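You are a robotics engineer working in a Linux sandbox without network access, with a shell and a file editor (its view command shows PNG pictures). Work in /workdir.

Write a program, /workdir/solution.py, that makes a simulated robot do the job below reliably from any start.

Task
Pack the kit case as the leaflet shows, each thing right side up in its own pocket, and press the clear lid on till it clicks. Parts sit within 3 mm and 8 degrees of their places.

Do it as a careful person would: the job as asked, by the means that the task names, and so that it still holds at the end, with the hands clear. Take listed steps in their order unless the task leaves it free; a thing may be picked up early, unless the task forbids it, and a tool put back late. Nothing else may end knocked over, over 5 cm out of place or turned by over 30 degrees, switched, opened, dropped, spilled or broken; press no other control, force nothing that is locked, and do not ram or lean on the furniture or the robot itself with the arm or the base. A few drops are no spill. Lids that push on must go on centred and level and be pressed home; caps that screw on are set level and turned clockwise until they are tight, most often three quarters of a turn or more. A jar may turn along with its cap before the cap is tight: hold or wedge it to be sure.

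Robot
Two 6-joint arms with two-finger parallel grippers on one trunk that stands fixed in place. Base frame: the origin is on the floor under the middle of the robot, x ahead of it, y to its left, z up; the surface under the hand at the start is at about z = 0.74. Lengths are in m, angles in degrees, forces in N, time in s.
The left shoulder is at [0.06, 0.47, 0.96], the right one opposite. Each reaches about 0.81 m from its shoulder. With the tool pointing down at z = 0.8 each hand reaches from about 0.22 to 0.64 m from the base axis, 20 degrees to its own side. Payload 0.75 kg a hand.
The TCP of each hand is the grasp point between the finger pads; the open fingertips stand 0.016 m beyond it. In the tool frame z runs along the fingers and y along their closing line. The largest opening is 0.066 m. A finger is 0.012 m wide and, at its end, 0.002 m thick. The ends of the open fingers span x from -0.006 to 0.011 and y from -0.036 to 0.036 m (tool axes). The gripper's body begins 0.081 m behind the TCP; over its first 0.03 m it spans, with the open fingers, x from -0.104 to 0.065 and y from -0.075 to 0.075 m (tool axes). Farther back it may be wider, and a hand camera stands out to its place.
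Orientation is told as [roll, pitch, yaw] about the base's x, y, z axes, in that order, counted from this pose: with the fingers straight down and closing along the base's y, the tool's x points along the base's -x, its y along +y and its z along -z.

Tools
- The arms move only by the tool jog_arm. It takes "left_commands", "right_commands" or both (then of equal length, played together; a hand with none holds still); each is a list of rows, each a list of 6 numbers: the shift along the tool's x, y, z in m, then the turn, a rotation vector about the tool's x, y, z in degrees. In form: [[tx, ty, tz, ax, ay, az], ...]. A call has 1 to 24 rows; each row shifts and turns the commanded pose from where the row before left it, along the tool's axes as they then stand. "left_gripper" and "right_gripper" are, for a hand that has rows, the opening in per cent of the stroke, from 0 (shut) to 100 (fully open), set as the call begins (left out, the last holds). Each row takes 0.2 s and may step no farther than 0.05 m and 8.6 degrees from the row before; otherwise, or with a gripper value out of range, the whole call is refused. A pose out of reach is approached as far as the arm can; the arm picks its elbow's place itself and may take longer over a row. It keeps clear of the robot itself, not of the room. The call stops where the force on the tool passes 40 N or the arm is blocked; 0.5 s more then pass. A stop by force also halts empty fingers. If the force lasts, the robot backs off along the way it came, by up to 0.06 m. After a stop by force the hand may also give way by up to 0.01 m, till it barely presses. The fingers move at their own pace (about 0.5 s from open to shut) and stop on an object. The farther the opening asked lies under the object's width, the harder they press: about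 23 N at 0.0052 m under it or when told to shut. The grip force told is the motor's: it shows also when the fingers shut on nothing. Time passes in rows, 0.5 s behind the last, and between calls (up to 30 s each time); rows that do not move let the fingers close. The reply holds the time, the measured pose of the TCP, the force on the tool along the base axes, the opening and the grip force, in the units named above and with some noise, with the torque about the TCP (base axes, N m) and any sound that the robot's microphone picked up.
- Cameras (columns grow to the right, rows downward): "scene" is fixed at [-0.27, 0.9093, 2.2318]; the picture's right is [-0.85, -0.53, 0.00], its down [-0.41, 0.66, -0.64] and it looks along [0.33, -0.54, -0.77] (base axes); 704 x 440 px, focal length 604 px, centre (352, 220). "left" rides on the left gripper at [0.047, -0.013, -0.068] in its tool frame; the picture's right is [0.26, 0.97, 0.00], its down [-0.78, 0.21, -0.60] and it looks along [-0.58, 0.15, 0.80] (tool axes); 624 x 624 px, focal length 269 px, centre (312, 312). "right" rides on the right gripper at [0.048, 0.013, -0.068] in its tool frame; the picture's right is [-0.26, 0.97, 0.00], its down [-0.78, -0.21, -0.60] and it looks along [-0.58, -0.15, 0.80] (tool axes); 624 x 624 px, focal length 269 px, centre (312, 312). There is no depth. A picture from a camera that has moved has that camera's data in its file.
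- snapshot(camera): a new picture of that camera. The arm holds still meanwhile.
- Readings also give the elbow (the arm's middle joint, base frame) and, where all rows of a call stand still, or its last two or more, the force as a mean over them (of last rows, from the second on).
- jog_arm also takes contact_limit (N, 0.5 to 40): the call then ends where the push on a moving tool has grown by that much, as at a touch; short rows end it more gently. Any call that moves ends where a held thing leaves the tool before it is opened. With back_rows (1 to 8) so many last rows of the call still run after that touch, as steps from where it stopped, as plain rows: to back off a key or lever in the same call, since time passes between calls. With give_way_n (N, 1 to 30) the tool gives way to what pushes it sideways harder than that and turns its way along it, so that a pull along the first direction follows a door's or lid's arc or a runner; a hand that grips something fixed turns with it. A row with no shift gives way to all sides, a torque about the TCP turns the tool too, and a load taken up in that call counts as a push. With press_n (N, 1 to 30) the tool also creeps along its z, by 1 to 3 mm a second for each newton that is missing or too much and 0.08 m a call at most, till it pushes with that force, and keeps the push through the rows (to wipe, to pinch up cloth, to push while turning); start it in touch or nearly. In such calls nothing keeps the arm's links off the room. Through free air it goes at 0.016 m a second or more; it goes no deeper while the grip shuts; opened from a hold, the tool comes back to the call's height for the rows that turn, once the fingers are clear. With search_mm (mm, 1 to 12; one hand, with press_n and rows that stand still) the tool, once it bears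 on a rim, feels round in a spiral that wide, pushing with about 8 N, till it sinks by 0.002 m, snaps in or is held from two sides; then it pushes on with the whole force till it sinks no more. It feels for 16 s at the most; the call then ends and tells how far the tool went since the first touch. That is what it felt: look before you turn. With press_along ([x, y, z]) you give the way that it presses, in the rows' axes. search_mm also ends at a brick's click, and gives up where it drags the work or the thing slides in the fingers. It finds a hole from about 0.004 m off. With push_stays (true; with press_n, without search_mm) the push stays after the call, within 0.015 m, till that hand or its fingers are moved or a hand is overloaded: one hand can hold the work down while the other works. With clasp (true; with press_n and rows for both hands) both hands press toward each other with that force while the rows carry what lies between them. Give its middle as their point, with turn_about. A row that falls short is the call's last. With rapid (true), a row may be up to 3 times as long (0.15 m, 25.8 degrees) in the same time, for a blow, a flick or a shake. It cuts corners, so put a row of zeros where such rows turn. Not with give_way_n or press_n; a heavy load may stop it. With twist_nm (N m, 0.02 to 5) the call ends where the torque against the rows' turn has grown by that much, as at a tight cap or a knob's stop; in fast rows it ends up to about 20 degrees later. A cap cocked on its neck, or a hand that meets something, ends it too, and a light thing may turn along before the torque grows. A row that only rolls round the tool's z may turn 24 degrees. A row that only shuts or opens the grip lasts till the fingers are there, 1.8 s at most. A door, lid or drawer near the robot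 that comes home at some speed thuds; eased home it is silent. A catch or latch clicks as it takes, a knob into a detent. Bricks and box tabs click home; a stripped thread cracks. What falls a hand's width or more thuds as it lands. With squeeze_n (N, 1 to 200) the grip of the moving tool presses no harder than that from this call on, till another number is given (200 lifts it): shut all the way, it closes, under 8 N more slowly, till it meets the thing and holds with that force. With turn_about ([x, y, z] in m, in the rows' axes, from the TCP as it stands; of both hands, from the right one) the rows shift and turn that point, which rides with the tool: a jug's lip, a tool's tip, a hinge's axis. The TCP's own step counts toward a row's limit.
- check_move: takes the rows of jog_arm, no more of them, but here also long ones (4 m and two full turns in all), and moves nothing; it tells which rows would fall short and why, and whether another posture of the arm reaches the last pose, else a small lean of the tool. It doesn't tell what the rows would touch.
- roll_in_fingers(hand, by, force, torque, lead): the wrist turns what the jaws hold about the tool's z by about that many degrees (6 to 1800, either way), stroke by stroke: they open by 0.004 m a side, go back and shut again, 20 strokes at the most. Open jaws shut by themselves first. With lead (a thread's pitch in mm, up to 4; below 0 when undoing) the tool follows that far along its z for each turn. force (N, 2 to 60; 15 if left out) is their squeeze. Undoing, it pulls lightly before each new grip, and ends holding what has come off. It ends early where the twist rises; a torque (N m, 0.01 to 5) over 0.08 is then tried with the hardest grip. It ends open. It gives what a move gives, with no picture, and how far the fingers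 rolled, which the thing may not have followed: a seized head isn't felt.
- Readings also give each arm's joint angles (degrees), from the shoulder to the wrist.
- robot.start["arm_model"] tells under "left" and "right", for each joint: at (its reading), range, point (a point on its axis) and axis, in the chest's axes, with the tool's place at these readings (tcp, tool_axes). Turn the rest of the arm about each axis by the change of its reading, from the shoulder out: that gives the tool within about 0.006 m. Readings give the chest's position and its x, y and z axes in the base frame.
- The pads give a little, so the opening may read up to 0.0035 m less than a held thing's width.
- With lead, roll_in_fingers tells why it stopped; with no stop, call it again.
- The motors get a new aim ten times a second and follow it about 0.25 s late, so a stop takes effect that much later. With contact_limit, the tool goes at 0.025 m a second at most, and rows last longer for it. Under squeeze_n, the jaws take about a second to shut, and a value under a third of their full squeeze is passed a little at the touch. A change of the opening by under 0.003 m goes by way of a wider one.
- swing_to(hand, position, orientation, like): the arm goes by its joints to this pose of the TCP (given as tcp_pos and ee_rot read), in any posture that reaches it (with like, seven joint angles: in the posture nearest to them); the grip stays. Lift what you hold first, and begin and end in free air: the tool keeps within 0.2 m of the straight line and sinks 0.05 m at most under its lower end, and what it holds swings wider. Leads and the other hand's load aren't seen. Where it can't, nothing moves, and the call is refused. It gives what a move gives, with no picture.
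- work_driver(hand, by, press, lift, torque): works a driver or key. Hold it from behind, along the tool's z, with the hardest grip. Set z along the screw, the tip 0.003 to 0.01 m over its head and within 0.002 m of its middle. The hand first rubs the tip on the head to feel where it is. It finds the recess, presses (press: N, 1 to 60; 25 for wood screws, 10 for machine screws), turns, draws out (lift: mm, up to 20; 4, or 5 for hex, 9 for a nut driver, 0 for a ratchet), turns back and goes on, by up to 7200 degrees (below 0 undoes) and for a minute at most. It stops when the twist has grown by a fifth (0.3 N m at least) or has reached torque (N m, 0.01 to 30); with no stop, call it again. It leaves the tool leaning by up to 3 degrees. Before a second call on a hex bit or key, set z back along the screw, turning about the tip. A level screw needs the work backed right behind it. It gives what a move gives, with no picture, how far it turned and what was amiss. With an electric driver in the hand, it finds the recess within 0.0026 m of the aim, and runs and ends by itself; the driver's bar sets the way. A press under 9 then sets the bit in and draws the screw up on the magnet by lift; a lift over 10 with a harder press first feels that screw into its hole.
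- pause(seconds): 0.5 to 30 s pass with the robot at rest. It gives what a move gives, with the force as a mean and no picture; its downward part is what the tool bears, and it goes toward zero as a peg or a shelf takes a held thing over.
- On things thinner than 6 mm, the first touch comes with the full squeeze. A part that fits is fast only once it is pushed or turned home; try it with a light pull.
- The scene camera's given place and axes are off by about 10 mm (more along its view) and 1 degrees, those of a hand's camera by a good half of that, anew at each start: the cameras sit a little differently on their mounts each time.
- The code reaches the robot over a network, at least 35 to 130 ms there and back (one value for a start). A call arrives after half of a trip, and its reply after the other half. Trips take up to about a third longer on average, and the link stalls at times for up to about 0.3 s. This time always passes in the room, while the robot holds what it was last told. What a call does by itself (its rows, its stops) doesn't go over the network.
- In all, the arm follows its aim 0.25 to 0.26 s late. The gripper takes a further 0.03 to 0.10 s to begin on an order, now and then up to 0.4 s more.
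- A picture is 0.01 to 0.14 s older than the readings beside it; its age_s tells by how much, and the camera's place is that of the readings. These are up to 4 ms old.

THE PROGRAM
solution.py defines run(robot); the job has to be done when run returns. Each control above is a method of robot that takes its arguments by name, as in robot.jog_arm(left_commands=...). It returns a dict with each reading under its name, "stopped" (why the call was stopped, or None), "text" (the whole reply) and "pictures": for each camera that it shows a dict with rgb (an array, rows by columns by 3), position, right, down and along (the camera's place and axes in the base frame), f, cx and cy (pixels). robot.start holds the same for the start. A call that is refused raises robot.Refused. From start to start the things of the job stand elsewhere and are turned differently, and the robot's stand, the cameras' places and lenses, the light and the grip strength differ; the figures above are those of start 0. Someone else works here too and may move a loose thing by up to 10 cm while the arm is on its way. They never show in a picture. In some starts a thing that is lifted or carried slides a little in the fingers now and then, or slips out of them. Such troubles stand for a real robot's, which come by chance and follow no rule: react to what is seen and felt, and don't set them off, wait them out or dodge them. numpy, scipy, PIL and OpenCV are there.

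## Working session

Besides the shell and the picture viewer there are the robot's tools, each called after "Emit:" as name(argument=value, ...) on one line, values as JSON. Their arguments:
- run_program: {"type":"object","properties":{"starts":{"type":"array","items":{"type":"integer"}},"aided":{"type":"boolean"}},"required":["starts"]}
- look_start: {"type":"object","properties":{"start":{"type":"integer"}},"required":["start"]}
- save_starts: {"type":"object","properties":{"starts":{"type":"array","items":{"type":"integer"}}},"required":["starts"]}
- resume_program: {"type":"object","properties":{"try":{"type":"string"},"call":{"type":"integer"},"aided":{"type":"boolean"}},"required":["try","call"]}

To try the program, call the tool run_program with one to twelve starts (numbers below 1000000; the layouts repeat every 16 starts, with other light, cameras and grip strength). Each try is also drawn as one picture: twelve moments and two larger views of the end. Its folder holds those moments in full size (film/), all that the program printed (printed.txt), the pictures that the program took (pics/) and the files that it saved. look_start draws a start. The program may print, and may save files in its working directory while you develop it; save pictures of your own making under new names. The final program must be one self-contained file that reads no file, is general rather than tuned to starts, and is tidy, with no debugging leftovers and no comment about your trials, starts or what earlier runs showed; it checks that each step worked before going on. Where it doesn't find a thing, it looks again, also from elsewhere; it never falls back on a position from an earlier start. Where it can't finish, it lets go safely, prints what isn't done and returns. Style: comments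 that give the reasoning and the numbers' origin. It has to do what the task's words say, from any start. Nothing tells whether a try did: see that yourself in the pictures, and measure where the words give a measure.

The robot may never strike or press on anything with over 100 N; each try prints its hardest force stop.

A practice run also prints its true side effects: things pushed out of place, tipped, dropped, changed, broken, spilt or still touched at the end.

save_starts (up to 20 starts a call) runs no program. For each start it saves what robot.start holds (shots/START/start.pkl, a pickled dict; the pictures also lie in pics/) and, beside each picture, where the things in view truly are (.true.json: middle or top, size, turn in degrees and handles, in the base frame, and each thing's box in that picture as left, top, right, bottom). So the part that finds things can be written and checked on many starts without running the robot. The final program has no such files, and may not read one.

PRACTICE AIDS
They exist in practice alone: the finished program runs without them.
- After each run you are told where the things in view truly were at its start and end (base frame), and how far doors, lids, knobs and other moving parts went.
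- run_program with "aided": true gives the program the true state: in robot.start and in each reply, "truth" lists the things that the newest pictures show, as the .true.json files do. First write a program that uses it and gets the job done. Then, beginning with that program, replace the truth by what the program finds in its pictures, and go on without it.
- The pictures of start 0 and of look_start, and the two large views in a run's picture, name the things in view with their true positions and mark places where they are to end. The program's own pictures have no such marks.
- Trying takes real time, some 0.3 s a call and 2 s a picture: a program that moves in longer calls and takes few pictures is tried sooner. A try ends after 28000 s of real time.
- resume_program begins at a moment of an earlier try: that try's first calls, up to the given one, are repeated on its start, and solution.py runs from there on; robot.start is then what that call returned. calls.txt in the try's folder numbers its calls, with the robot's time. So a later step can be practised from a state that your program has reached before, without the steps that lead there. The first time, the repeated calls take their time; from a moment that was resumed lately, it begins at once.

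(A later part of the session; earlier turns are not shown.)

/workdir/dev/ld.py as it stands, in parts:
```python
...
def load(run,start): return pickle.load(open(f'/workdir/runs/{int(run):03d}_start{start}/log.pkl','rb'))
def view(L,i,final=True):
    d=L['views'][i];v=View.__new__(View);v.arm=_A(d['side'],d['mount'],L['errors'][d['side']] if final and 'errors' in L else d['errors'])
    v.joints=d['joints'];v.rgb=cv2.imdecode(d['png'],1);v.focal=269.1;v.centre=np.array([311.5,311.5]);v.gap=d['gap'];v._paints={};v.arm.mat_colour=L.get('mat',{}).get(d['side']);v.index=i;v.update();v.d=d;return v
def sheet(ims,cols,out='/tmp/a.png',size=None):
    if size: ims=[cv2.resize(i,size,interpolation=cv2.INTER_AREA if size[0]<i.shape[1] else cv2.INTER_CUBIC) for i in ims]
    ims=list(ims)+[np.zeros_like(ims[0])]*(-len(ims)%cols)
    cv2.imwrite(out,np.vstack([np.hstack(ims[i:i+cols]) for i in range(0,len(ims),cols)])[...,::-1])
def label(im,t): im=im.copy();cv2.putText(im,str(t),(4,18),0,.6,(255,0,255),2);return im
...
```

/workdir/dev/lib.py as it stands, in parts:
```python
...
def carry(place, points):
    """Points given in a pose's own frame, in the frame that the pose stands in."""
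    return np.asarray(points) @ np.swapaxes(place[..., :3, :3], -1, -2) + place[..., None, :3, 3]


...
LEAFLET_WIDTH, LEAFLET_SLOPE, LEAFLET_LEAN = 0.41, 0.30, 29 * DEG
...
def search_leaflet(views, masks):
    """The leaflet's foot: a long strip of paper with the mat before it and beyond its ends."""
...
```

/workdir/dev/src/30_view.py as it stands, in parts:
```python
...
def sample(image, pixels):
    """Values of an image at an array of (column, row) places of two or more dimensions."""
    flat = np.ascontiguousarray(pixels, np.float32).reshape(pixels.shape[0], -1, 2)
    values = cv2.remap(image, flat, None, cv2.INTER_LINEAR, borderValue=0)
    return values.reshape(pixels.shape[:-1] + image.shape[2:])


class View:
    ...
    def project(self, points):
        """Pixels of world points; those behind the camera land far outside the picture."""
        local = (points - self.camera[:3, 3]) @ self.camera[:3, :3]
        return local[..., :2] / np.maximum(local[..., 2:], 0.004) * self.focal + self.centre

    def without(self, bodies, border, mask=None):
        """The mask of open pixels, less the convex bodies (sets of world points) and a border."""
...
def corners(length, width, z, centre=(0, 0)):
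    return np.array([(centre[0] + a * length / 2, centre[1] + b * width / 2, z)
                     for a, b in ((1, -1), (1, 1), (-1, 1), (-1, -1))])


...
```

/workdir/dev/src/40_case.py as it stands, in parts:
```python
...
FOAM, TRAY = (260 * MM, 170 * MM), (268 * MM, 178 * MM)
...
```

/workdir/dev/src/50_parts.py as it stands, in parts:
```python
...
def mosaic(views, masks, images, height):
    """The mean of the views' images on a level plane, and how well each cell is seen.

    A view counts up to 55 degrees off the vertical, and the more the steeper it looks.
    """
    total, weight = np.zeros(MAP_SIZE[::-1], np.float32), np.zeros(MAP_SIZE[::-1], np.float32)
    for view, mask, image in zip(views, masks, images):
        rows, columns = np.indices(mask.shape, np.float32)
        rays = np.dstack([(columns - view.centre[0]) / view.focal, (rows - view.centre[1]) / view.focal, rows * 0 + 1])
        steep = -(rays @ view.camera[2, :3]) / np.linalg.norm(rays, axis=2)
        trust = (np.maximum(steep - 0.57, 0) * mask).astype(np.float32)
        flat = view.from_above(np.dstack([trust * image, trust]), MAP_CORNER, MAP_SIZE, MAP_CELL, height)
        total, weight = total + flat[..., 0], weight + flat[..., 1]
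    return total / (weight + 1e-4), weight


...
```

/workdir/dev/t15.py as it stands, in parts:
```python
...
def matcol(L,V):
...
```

```bash
cd /workdir && cat dev/e7.py dev/rec.py dev/ld.py dev/t16.py dev/t15.py dev/mk.sh
```

```text
def swing(arm, q, gap=None):
    start = arm.joints
    count = int(max(np.abs(q - start).max() / (7 * DEG), np.linalg.norm(forward(arm.side, q)[:3, 3] - forward(arm.side, start)[:3, 3]) / 0.035)) + 1
    return arm.follow([start + (q - start) * k / count for k in range(1, count + 1)], gap)

def rest_pose(side):
    return pose([0.30, SHOULDER[side][1] * 1.1, 1.02], hand_rotation(0, 0))

def calibration_poses(arm, case, view, count):
    """Postures far apart from one another that all show the case well."""
    rng, tries = np.random.default_rng(0), 3000
    centre = case.place[:3, 3]
    spot = np.c_[centre[:2] + rng.uniform(-0.25, 0.25, (tries, 2)), rng.uniform(0.87, 1.03, tries)]
    out = spot - SHOULDER[arm.side]
    heading = np.arctan2(out[:, 1], out[:, 0]) + rng.uniform(-110, 110, tries) * DEG
    tools = pose(spot, hand_rotation(heading, rng.uniform(-30, 25, tries) * DEG) @ turn(np.outer(rng.uniform(-25, 25, tries) * DEG, [1, 0, 0])))
    joints = arm.joints_for(tools)
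    cameras = tools @ inverse(view.tool) @ view.camera
    local = carry(inverse(cameras), carry(case.place, case.outline()[::6, :3]))
    shown = (sample(view.open, local[..., :2] / np.maximum(local[..., 2:], 0.004) * view.focal + view.centre) > 0).mean(1)
    body = carry(tools, gripper_points(FULL_GAP)[::5])
    far_edge = carry(case.place, corners(*TRAY, 0))[:, 0].max()
    sight = cameras[:, :3, 3] - centre
    badness = np.linalg.norm(sight, axis=1) ** 2 / sight[:, 2]
    good = np.flatnonzero((room_in_joints(joints) > 8 * DEG) & (shown > 0.8) & (body[..., 2].min(1) > TABLE + 0.11) & (body[..., 0].max(1) < far_edge + 0.05))
    good = good[np.argsort(badness[good])[:max(60, len(good) // 2)]]
    chosen = [arm.joints]
    for _ in range(count):
        apart = np.linalg.norm((joints[good, None] - np.array(chosen)) * [3, 2, 2, 2, 2, 1], axis=2).min(1)
        chosen.append(joints[good[apart.argmax()]])
    note('cands', len(good), badness[good].max())
    return chosen[1:]

def run(robot):
  try:
    arms = {s: Arm(robot, s) for s in SIDES}; case = Case(); cal = Calibration(arms)
    LOG['truth'] = robot.start.get('truth')
    def sight(arm):
        view = look(arm); t = time.process_time()
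        fit = case.fit(view, case.place, ROUGH_CASE, (9, 7, 5, 4, 3, 2, 2)) if case.place is not None else None
        how = 'fit'
        if fit is None or fit.share < .6 or fit.hits < 80: fit = case.search(view); how = 'search'
        if fit is None: note(arm.side, view.index, 'no case'); return view
        if case.place is None: case.place = fit.place
        d = difference(case.place, fit.place)
        cal.add(view, fit); m = cal.solve(case)
        note(arm.side, view.index, how, fit.hits, fit.share, d[:3] * 1e3, d[3:] / DEG, 'misfit', m[-1], m.max(), 'cpu', time.process_time() - t)
        return view
    swing(arms['left'], arms['left'].joints_for(rest_pose('left')))
    for side, sg in (('right', -1), ('left', 1)):
        arm = arms[side]
        swing(arm, arm.joints_for(pose([.42, sg * .12, 1.0], hand_rotation(-sg * 45 * DEG, 0))))
        view = sight(arm); view.update()
        todo = calibration_poses(arm, case, view, 10)
        while todo:
            k = int(np.argmin([np.abs(q - arm.joints).max() for q in todo])); swing(arm, todo.pop(k)); sight(arm)
        for x, y, hd, tl in [(.30,.10,-60,-8), (.44,.08,-10,0), (.58,.16,-15,18), (.58,.32,-10,0), (.58,.52,20,0), (.32,.30,0,-10), (.36,.52,10,-10)]:
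            swing(arm, arm.joints_for(pose([x, sg * y, .94], hand_rotation(sg * hd * DEG, tl * DEG))))
            view = look(arm); LOG['views'][-1]['tag'] = 'survey'; fit = case.fit(view, case.place, ROUGH_CASE / 5, (4, 3, 2, 2)); d = difference(case.place, fit.place)
            note('  survey', view.index, fit.hits, fit.share, d[:3] * 1e3, d[3:] / DEG)
            if fit.hits > 150 and fit.share > .6: cal.add(view, fit)
        m = cal.solve(case); note('misfits', m)
        swing(arm, arm.joints_for(rest_pose(side)))
    for a in arms.values(): note(a.side, a.errors / np.repeat([DEG, DEG, MM, DEG, MM, DEG], 3))
    note('case', case.place[:3, 3] * 1e3, yaw_of(case.place) / DEG)
    LOG['scene'] = robot.snapshot(camera='scene')
    LOG['errors'] = {s: a.errors for s, a in arms.items()}; LOG['case'] = case.place
  except Exception: note(traceback.format_exc())
  dump()


# ---- development only: keeps every view and reply
import pickle, time, sys, traceback
LOG = {'views': [], 'moves': [], 'notes': []}
_look = look
def look(arm, *a, **k):
    v = _look(arm, *a, **k)
    LOG['views'].append(dict(tag=sys._getframe(1).f_code.co_name, side=arm.side, joints=v.joints, gap=v.gap, errors=arm.errors.copy(),
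        mount=arm.read_mount, png=cv2.imencode('.png', v.rgb)[1], time=arm.reply['time'], state=STATE()))
    v.index = len(LOG['views']) - 1
    return v
STATE = lambda: None
_follow = Arm.follow
def follow(self, path, *a, **k):
    q0 = self.joints; b = self.bias.copy()
    r = _follow(self, path, *a, **k)
    LOG['moves'].append(dict(side=self.side, q0=q0, want=path[-1], got=self.joints, n=len(path), bias=b, time=self.reply['time'], ok=r,
        force=self.reply[self.side + '_force'], gap=self.gap, by=sys._getframe(2).f_code.co_name))
    if not r: note('STOP', self.reply['stopped'], self.reply['text'][:300])
    return r
Arm.follow = follow
_notes = open('notes.txt', 'w')
def note(*a):
    print(*[np.round(x, 2).tolist() if isinstance(x, (np.ndarray, float)) else x for x in a], file=_notes, flush=True)
def dump():
    pickle.dump(LOG, open('log.pkl', 'wb'))
import sys;sys.path.insert(0,'/workdir/dev')
from lib import *
import lib,pickle,glob,time
np.set_printoptions(precision=2,suppress=True,linewidth=200)
class _A(Arm):
    def __init__(s,side,mount,errors): s.side,s.read_mount,s.errors=side,mount,errors
def load(run,start): return pickle.load(open(f'/workdir/runs/{int(run):03d}_start{start}/log.pkl','rb'))
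def view(L,i,final=True):
    d=L['views'][i];v=View.__new__(View);v.arm=_A(d['side'],d['mount'],L['errors'][d['side']] if final and 'errors' in L else d['errors'])
    v.joints=d['joints'];v.rgb=cv2.imdecode(d['png'],1);v.focal=269.1;v.centre=np.array([311.5,311.5]);v.gap=d['gap'];v._paints={};v.arm.mat_colour=L.get('mat',{}).get(d['side']);v.index=i;v.update();v.d=d;return v
def sheet(ims,cols,out='/tmp/a.png',size=None):
    if size: ims=[cv2.resize(i,size,interpolation=cv2.INTER_AREA if size[0]<i.shape[1] else cv2.INTER_CUBIC) for i in ims]
    ims=list(ims)+[np.zeros_like(ims[0])]*(-len(ims)%cols)
    cv2.imwrite(out,np.vstack([np.hstack(ims[i:i+cols]) for i in range(0,len(ims),cols)])[...,::-1])
def label(im,t): im=im.copy();cv2.putText(im,str(t),(4,18),0,.6,(255,0,255),2);return im
def masked(v,m=None):
    im=v.rgb.copy();c,_=cv2.findContours(v.open if m is None else m,cv2.RETR_LIST,cv2.CHAIN_APPROX_NONE);cv2.drawContours(im,c,-1,(0,255,0),1);return im
def old(run,tags,L):
    out=[]
    for l in pickle.load(open(f'/workdir/runs/{run:03d}_start0/log.pkl','rb')):
        if l['tag'] in tags:
            m=[d['mount'] for d in L['views'] if d['side']==l['h']][0]
            out.append(View(_A(l['h'],m,L['errors'][l['h']]),l['pic'],l['rd'][l['h']+'_finger_gap']))
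    return out
KINDS={'red switch box':RED,'brown switch box':BROWN,'blue switch box':BLUE,'white controller pack':PACK,'purple ball':BALL,'black ball seat':SEAT,'cable tin':TIN,'tenting leg':LEG,'brass knob':KNOB,'screw vial':VIAL,'lube pot':LUBE}
import json
def truth(s,L=None):
    T=[]
    for k in (s%16,(s-116)%16+116):
      for f in sorted(glob.glob(f'/workdir/shots/{k}/pics/*.true.json')):
        d=json.load(open(f));T+=(d if isinstance(d,list) else d.get('things',d))
    if L: T+=L['truth'] or []
    if L and 'scene' in L: T+=L['scene'].get('truth') or []
    U=[]
    for t in T:
        if not any(u['name']==t['name'] and np.abs(np.subtract(u['centre'],t['centre'])).max()<.006 for u in U):U.append(t)
    return U
def true_parts(s,L):
    T=truth(s,L);c=[t for t in T if t['name']=='kit case'][0]
    W=L['case']@inverse(level_pose(*c['centre'][:2],FOAM_TOP,c['yaw']*DEG))
    return [(KINDS[t['name']],W@level_pose(*t['centre'][:2],TABLE,t['yaw']*DEG+(np.pi/2 if 'pack' in t['name'] else 0))) for t in T if t['name'] in KINDS]
def crop(v,P,kind,size=130,draw=True,span=1.1,im=None):
    c=carry(P,[[0,0,kind.height/2]])[0];u=v.project(c);r=max(kind.length,kind.height*1.2)*span/np.linalg.norm(c-v.camera[:3,3])*269*.75
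    k=size/2/r;M=np.array([[k,0,size/2-k*u[0]],[0,k,size/2-k*u[1]]]);o=cv2.warpAffine(v.rgb if im is None else im,M,(size,size),flags=cv2.INTER_CUBIC)
    if draw:
        for p in v.project(carry(P,part_outline(kind,(inverse(P)@v.camera)[:3,3])[:,:3]))@M[:,:2].T+M[:,2]:
            x,y=p.round().astype(int)
            if 0<=x<size and 0<=y<size:o[y,x]=(255,0,255)
    return o
def visible(v,P,kind,far=.3):
    X=carry(P,body_points(kind));return sample(v.open,v.project(X)[None]).all() and np.linalg.norm(P[:2,3]-v.camera[:2,3])<far
import sys;sys.path.insert(0,'dev')
from ld import *
from t15 import matcol
for s in map(int,sys.argv[1:]):
    L=load(12,s);V=[view(L,i) for i in range(len(L['views']))];col=matcol(L,V)
    for v in V:v.arm.mat_colour=col[v.arm.side]
    V=[v for v in V if v.d['tag']=='survey' or v.index%3==0]
    t=time.time();T=true_parts(s,L)
    M=[v.without([carry(L['case'],np.r_[corners(*TRAY,0),corners(*TRAY,-.022)])],2) for v in V]
    lf=search_leaflet(V,M);t1=time.time()
    M=[v.without([leaflet_points(lf)],2,m) for v,m in zip(V,M)]
    lid=search_lid(V,M);t2=time.time()
    print(s,'leaflet',lf[:2,3],round(yaw_of(lf)/DEG),'lid',lid.place[:3,3]*1e3,round(yaw_of(lid.place)/DEG),lid.hits,round(lid.share,2))
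    M=[v.without([carry(lid.place,np.r_[corners(*TRAY,0),corners(*TRAY,.004)]),carry(lid.place,body_points(HANDLE))],2,m) for v,m in zip(V,M)];out=''
    for kind,n in ((RED,1),(BLUE,1),(BROWN,1),(PACK,2),(TIN,1),(BALL,1),(SEAT,1),(LUBE,1),(KNOB,2),(VIAL,1),(RING,1),(LEG,4)):
        F=search_parts(kind,V,M,n+2);out+=' '+kind.name.split()[-1][:4]
        for i,(sc,P) in enumerate(F):
            d=min([np.linalg.norm(P[:2,3]-Q[:2,3])*1e3 for k,Q in T if k is kind]+[99]);out+=' %s%.2f/%.0f'%('X' if i>=n else '',sc,d)
        if len(F)<n:out+=' MISSING'
        M=[v.without([carry(P,body_points(kind)) for _,P in F[:n]],1,m) for v,m in zip(V,M)]
    print('  ',out,'t %.1f %.1f %.1f'%(t1-t,t2-t1,time.time()-t2))
import sys;sys.path.insert(0,'dev')
from ld import *
def matcol(L,V):
    col={}
    for side in SIDES:
        c=[]
        for v in V:
            if v.arm.side==side:
                u=v.project(carry(L['case'],rectangle(.33,.24,-.022,.005)[:,:3]))[None];c.append(sample(v.rgb,u)[sample(v.open,u)>0])
        col[side]=np.median(np.vstack(c),0)
    return col
if __name__=='__main__':
  S={};cols=[]
  for s in (33,34,35,36,38,39,40,41,42,43,44,45):
    L=load(12,s);V=[view(L,i) for i in range(len(L['views']))];col=matcol(L,V);cols+=list(col.values())
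    for v in V:v.hsv=cv2.cvtColor((v.rgb/col[v.arm.side]*[.76,.91,1]).astype(np.float32),cv2.COLOR_RGB2HSV)
    def add(n,W,X):
        for v in W:
            c=np.median(sample((v.rgb/col[v.arm.side]*[.76,.91,1]).astype(np.float32),v.project(X)[None])[0],0);h=cv2.cvtColor(c[None,None],cv2.COLOR_RGB2HSV)[0,0];h[0]=(h[0]+40)%360-40;S.setdefault(n,[]).append(h)
    for kind,P in true_parts(s,L):
        W=[v for v in V if visible(v,P,kind)]
        if not W:continue
        P=Fit(W,[v.open for v in W],lambda e:part_outline(kind,e),P,np.array([.005,.005,.002,0,0,0 if kind.round else .05]),(5,4,3,2,2)).place
        X=circle(kind.length*.36,kind.height*(.75 if kind is BALL else 1)) if kind.round else rectangle(kind.length-.006,kind.width-.006,kind.height,.003)
        add(kind.name,W,carry(P,X[:,:3]))
        if kind in(PACK,KNOB):add(kind.name+' centre',W,carry(P,circle(.004,kind.height)[:,:3]))
        if kind is LEG:add('mat',W,carry(P,circle(.025,0)[:,:3]))
    add('foam',V[1:10],carry(L['case'],segment([-.12,.035,0],[.12,.035,0],20)[:,:3]))
  print(np.median(np.array(cols)/np.array(cols)[:,2:],0))
  for n,h in S.items():print('%24s'%n,len(h),*np.percentile(h,[1,10,50,90,99],axis=0).T)
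cd /workdir; cat dev/src/*.py > dev/lib.py; cat dev/lib.py "$@" > solution.py; python -m py_compile solution.py
```

```bash
cd /workdir && nproc && free -g | head -2 && python - <<'E'
import re
p='dev/src/50_parts.py';s=open(p).read()
s=s.replace("np.dstack([trust * image, trust])","np.dstack([trust * image.astype(np.float32), trust])")
open(p,'w').write(s)
E
sh dev/mk.sh dev/rec.py dev/e7.py; (python dev/t16.py 33 34 35 36 38 39 > /tmp/a.txt 2>&1 &  python dev/t16.py 40 41 42 43 44 45 > /tmp/b.txt 2>&1; wait); cat /tmp/a.txt /tmp/b.txt
```

```text
2
               total        used        free      shared  buff/cache   available
Mem:               3           0           3           0           0           3
33 leaflet [0.63 0.07] 2 lid [ 616.39 -312.2   741.3 ] 171 2019 0.79
    box 0.86/1 X0.31/20 X0.29/99 box 0.88/1 X0.29/20 X0.28/19 box 0.89/0 X0.35/18 X0.33/18 pack 0.89/0 0.88/1 tin 0.75/0 ball 0.73/0 seat 0.70/1 pot 0.73/99 knob 0.71/1 0.66/0 vial 0.77/0 ring 0.54/99 leg 0.71/0 0.71/1 0.66/1 0.62/1 t 1.0 1.1 7.0
34 leaflet [ 0.72 -0.12] 8 lid [ 576.96 -382.67  741.33] 90 2434 0.8
    box 0.79/2 X0.40/17 box 0.83/1 X0.29/18 X0.28/17 box 0.97/3 pack 0.86/2 0.85/2 tin 0.62/2 ball 0.69/1 seat 0.60/1 pot 0.84/99 knob 0.69/1 0.57/1 vial 0.72/1 ring 0.52/99 leg 0.79/1 0.77/1 0.75/1 0.70/1 t 0.9 0.9 6.9
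35 leaflet [ 0.74 -0.02] 0 lid [ 618.38 -373.78  741.48] 92 2271 0.76
    box 0.81/1 box 0.80/1 X0.31/17 box 0.73/0 X0.30/17 pack 0.93/1 0.68/1 tin 0.62/1 ball 0.63/1 seat 0.75/1 pot 0.77/99 knob 0.63/1 0.49/1 vial 0.76/2 ring 0.49/99 leg 0.71/2 0.70/1 0.66/1 0.57/1 t 1.2 1.4 8.0
36 leaflet [ 0.64 -0.07] 2 lid [ 622.8  -452.2   741.95] 152 2103 0.83
    box 0.89/1 X0.32/16 X0.30/20 box 0.86/1 X0.30/19 X0.27/18 box 0.94/3 X0.40/20 X0.39/16 pack 0.89/2 0.78/2 tin 0.72/1 ball 0.69/1 seat 0.57/1 pot 0.72/2 knob 0.53/1 0.47/1 vial 0.73/2 ring 0.53/99 leg 0.73/0 0.73/0 0.67/1 0.50/1 t 1.1 1.2 7.3
38 leaflet [ 0.7  -0.04] 0 lid [ 605.8  -429.1   741.77] 96 1994 0.78
    box 0.97/3 X0.36/21 X0.34/17 box 0.85/1 X0.37/20 X0.32/19 box 0.88/4 X0.34/19 pack 0.86/2 0.81/2 tin 0.72/2 ball 0.84/2 seat 0.71/1 pot 0.76/1 knob 0.72/1 0.69/1 vial 0.81/2 ring 0.53/99 leg 0.80/1 0.77/0 0.71/2 0.69/2 t 1.3 1.3 7.7
39 leaflet [ 0.67 -0.01] 0 lid [ 566.2  -457.35  742.58] 88 2002 0.81
    box 0.90/1 box 0.79/0 X0.29/18 X0.28/19 box 0.78/1 X0.31/19 pack 0.90/1 0.78/1 tin 0.70/1 ball 0.62/1 seat 0.62/1 pot 0.78/99 knob 0.69/1 0.60/1 vial 0.72/1 ring 0.50/99 leg 0.78/1 0.75/1 0.66/0 0.66/0 X0.47/99 t 1.2 1.3 7.6
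40 leaflet [ 0.66 -0.01] -2 lid [ 592.79 -364.24  741.18] 171 2529 0.79
    box 0.82/1 X0.32/20 box 0.89/2 X0.35/21 X0.31/14 box 0.94/3 X0.50/15 X0.40/21 pack 0.90/1 0.73/2 tin 0.70/4 ball 0.66/2 seat 0.60/4 pot 0.78/99 knob 0.71/3 0.60/3 vial 0.80/3 X0.31/99 ring 0.52/99 leg 1.00/3 0.72/3 0.70/1 0.68/3 t 1.1 1.1 7.0
41 leaflet [0.64 0.04] 6 lid [ 598.66 -366.3   741.55] 101 1897 0.82
    box 0.71/2 box 0.82/4 X0.31/17 X0.28/22 box 0.68/3 pack 0.89/2 0.80/2 tin 0.77/2 ball 0.76/3 seat 0.75/3 pot 0.85/2 knob 0.63/3 0.62/2 vial 0.77/2 ring 0.60/99 leg 0.76/2 0.71/1 0.69/1 0.69/3 t 1.0 0.9 7.1
42 leaflet [ 0.66 -0.07] 0 lid [ 531.71 -414.01  741.44] 90 1895 0.71
    box 0.88/1 X0.30/21 box 0.85/2 X0.36/18 X0.33/18 box 0.48/5 pack 0.91/2 0.87/2 tin 0.75/1 ball 0.71/3 seat 0.68/1 pot 0.63/99 knob 0.54/3 0.47/3 vial 0.79/3 X0.26/99 ring 0.48/99 leg 0.70/5 0.68/4 0.51/4 0.40/4 t 1.2 1.2 7.8
43 leaflet [ 0.64 -0.06] -2 lid [ 464.23 -448.74  741.3 ] 92 1485 0.84
    box 0.93/2 box 0.87/2 X0.33/20 X0.32/19 box 0.95/3 X0.40/20 pack 0.87/3 0.87/3 tin 0.76/2 ball 0.73/2 seat 0.67/2 pot 0.78/99 knob 0.66/2 0.62/3 vial 0.68/2 ring 0.51/99 leg 0.69/2 0.67/1 0.61/3 0.53/2 t 1.2 1.3 7.6
44 leaflet [ 0.66 -0.06] -2 lid [ 566.54 -413.87  741.39] 2 1801 0.8
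    box 0.79/2 X0.35/17 X0.33/17 box 0.79/2 X0.26/17 X0.25/20 box 0.67/2 X0.27/21 X0.26/17 pack 0.92/3 0.81/2 tin 0.77/3 ball 0.68/2 seat 0.62/3 pot 0.76/99 knob 0.75/2 0.55/2 vial 0.71/2 ring 0.57/99 leg 0.81/4 0.74/1 0.69/2 0.68/1 t 1.3 1.4 8.0
45 leaflet [0.7 0. ] -4 lid [ 584.99 -477.    741.41] 0 1727 0.79
    box 0.92/0 X0.48/21 X0.40/19 box 0.81/0 X0.28/18 box 0.84/2 X0.32/17 X0.29/19 pack 1.00/1 1.00/1 tin 0.66/0 ball 0.79/3 seat 0.67/1 pot 0.77/99 knob 0.72/1 0.64/1 vial 0.74/0 ring 0.52/99 leg 0.76/0 0.70/1 0.69/1 0.65/1 t 1.2 1.3 7.5
```

View /workdir/start0/pics/000_scene.png

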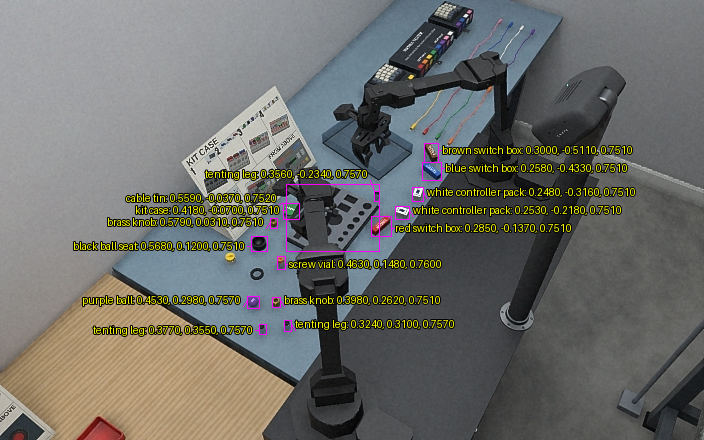

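```bash
cd /workdir && cat > dev/t17.py <<'E'
import sys;sys.path.insert(0,'dev')
from ld import *
from t15 import matcol
ims=[]
for s in (33,34,35,36,38,39,40,41,42,43,44,45):
    L=load(12,s);V=[view(L,i) for i in range(len(L['views']))];col=matcol(L,V)
    for v in V:v.arm.mat_colour=col[v.arm.side]
    W=[v for v in V if v.d['tag']=='survey']
    M=[v.without([carry(L['case'],np.r_[corners(*TRAY,0),corners(*TRAY,-.022)])],2) for v in W]
    lf=search_leaflet(W,M)
    u,w=np.meshgrid(np.linspace(.21,-.21,525),np.linspace(.3,0,375))
    X=carry(lf,np.dstack([w*np.sin(LEAFLET_LEAN),u,w*np.cos(LEAFLET_LEAN)]))
    best=np.zeros(u.shape);im=np.zeros(u.shape+(3,),np.uint8)
    def sc(v):
        p=v.project(X);return (sample(v.open,p)>0)/np.linalg.norm(X-v.camera[:3,3],axis=2)
    for v in sorted(V,key=lambda v:-sc(v).mean())[:4][::-1]:
        m=sc(v)>0;im[m]=sample(v.rgb,v.project(X))[m]
    ims.append(label(im[75:],s))
sheet(ims,3)
E
python dev/t17.py
```

```text
(no output)
```

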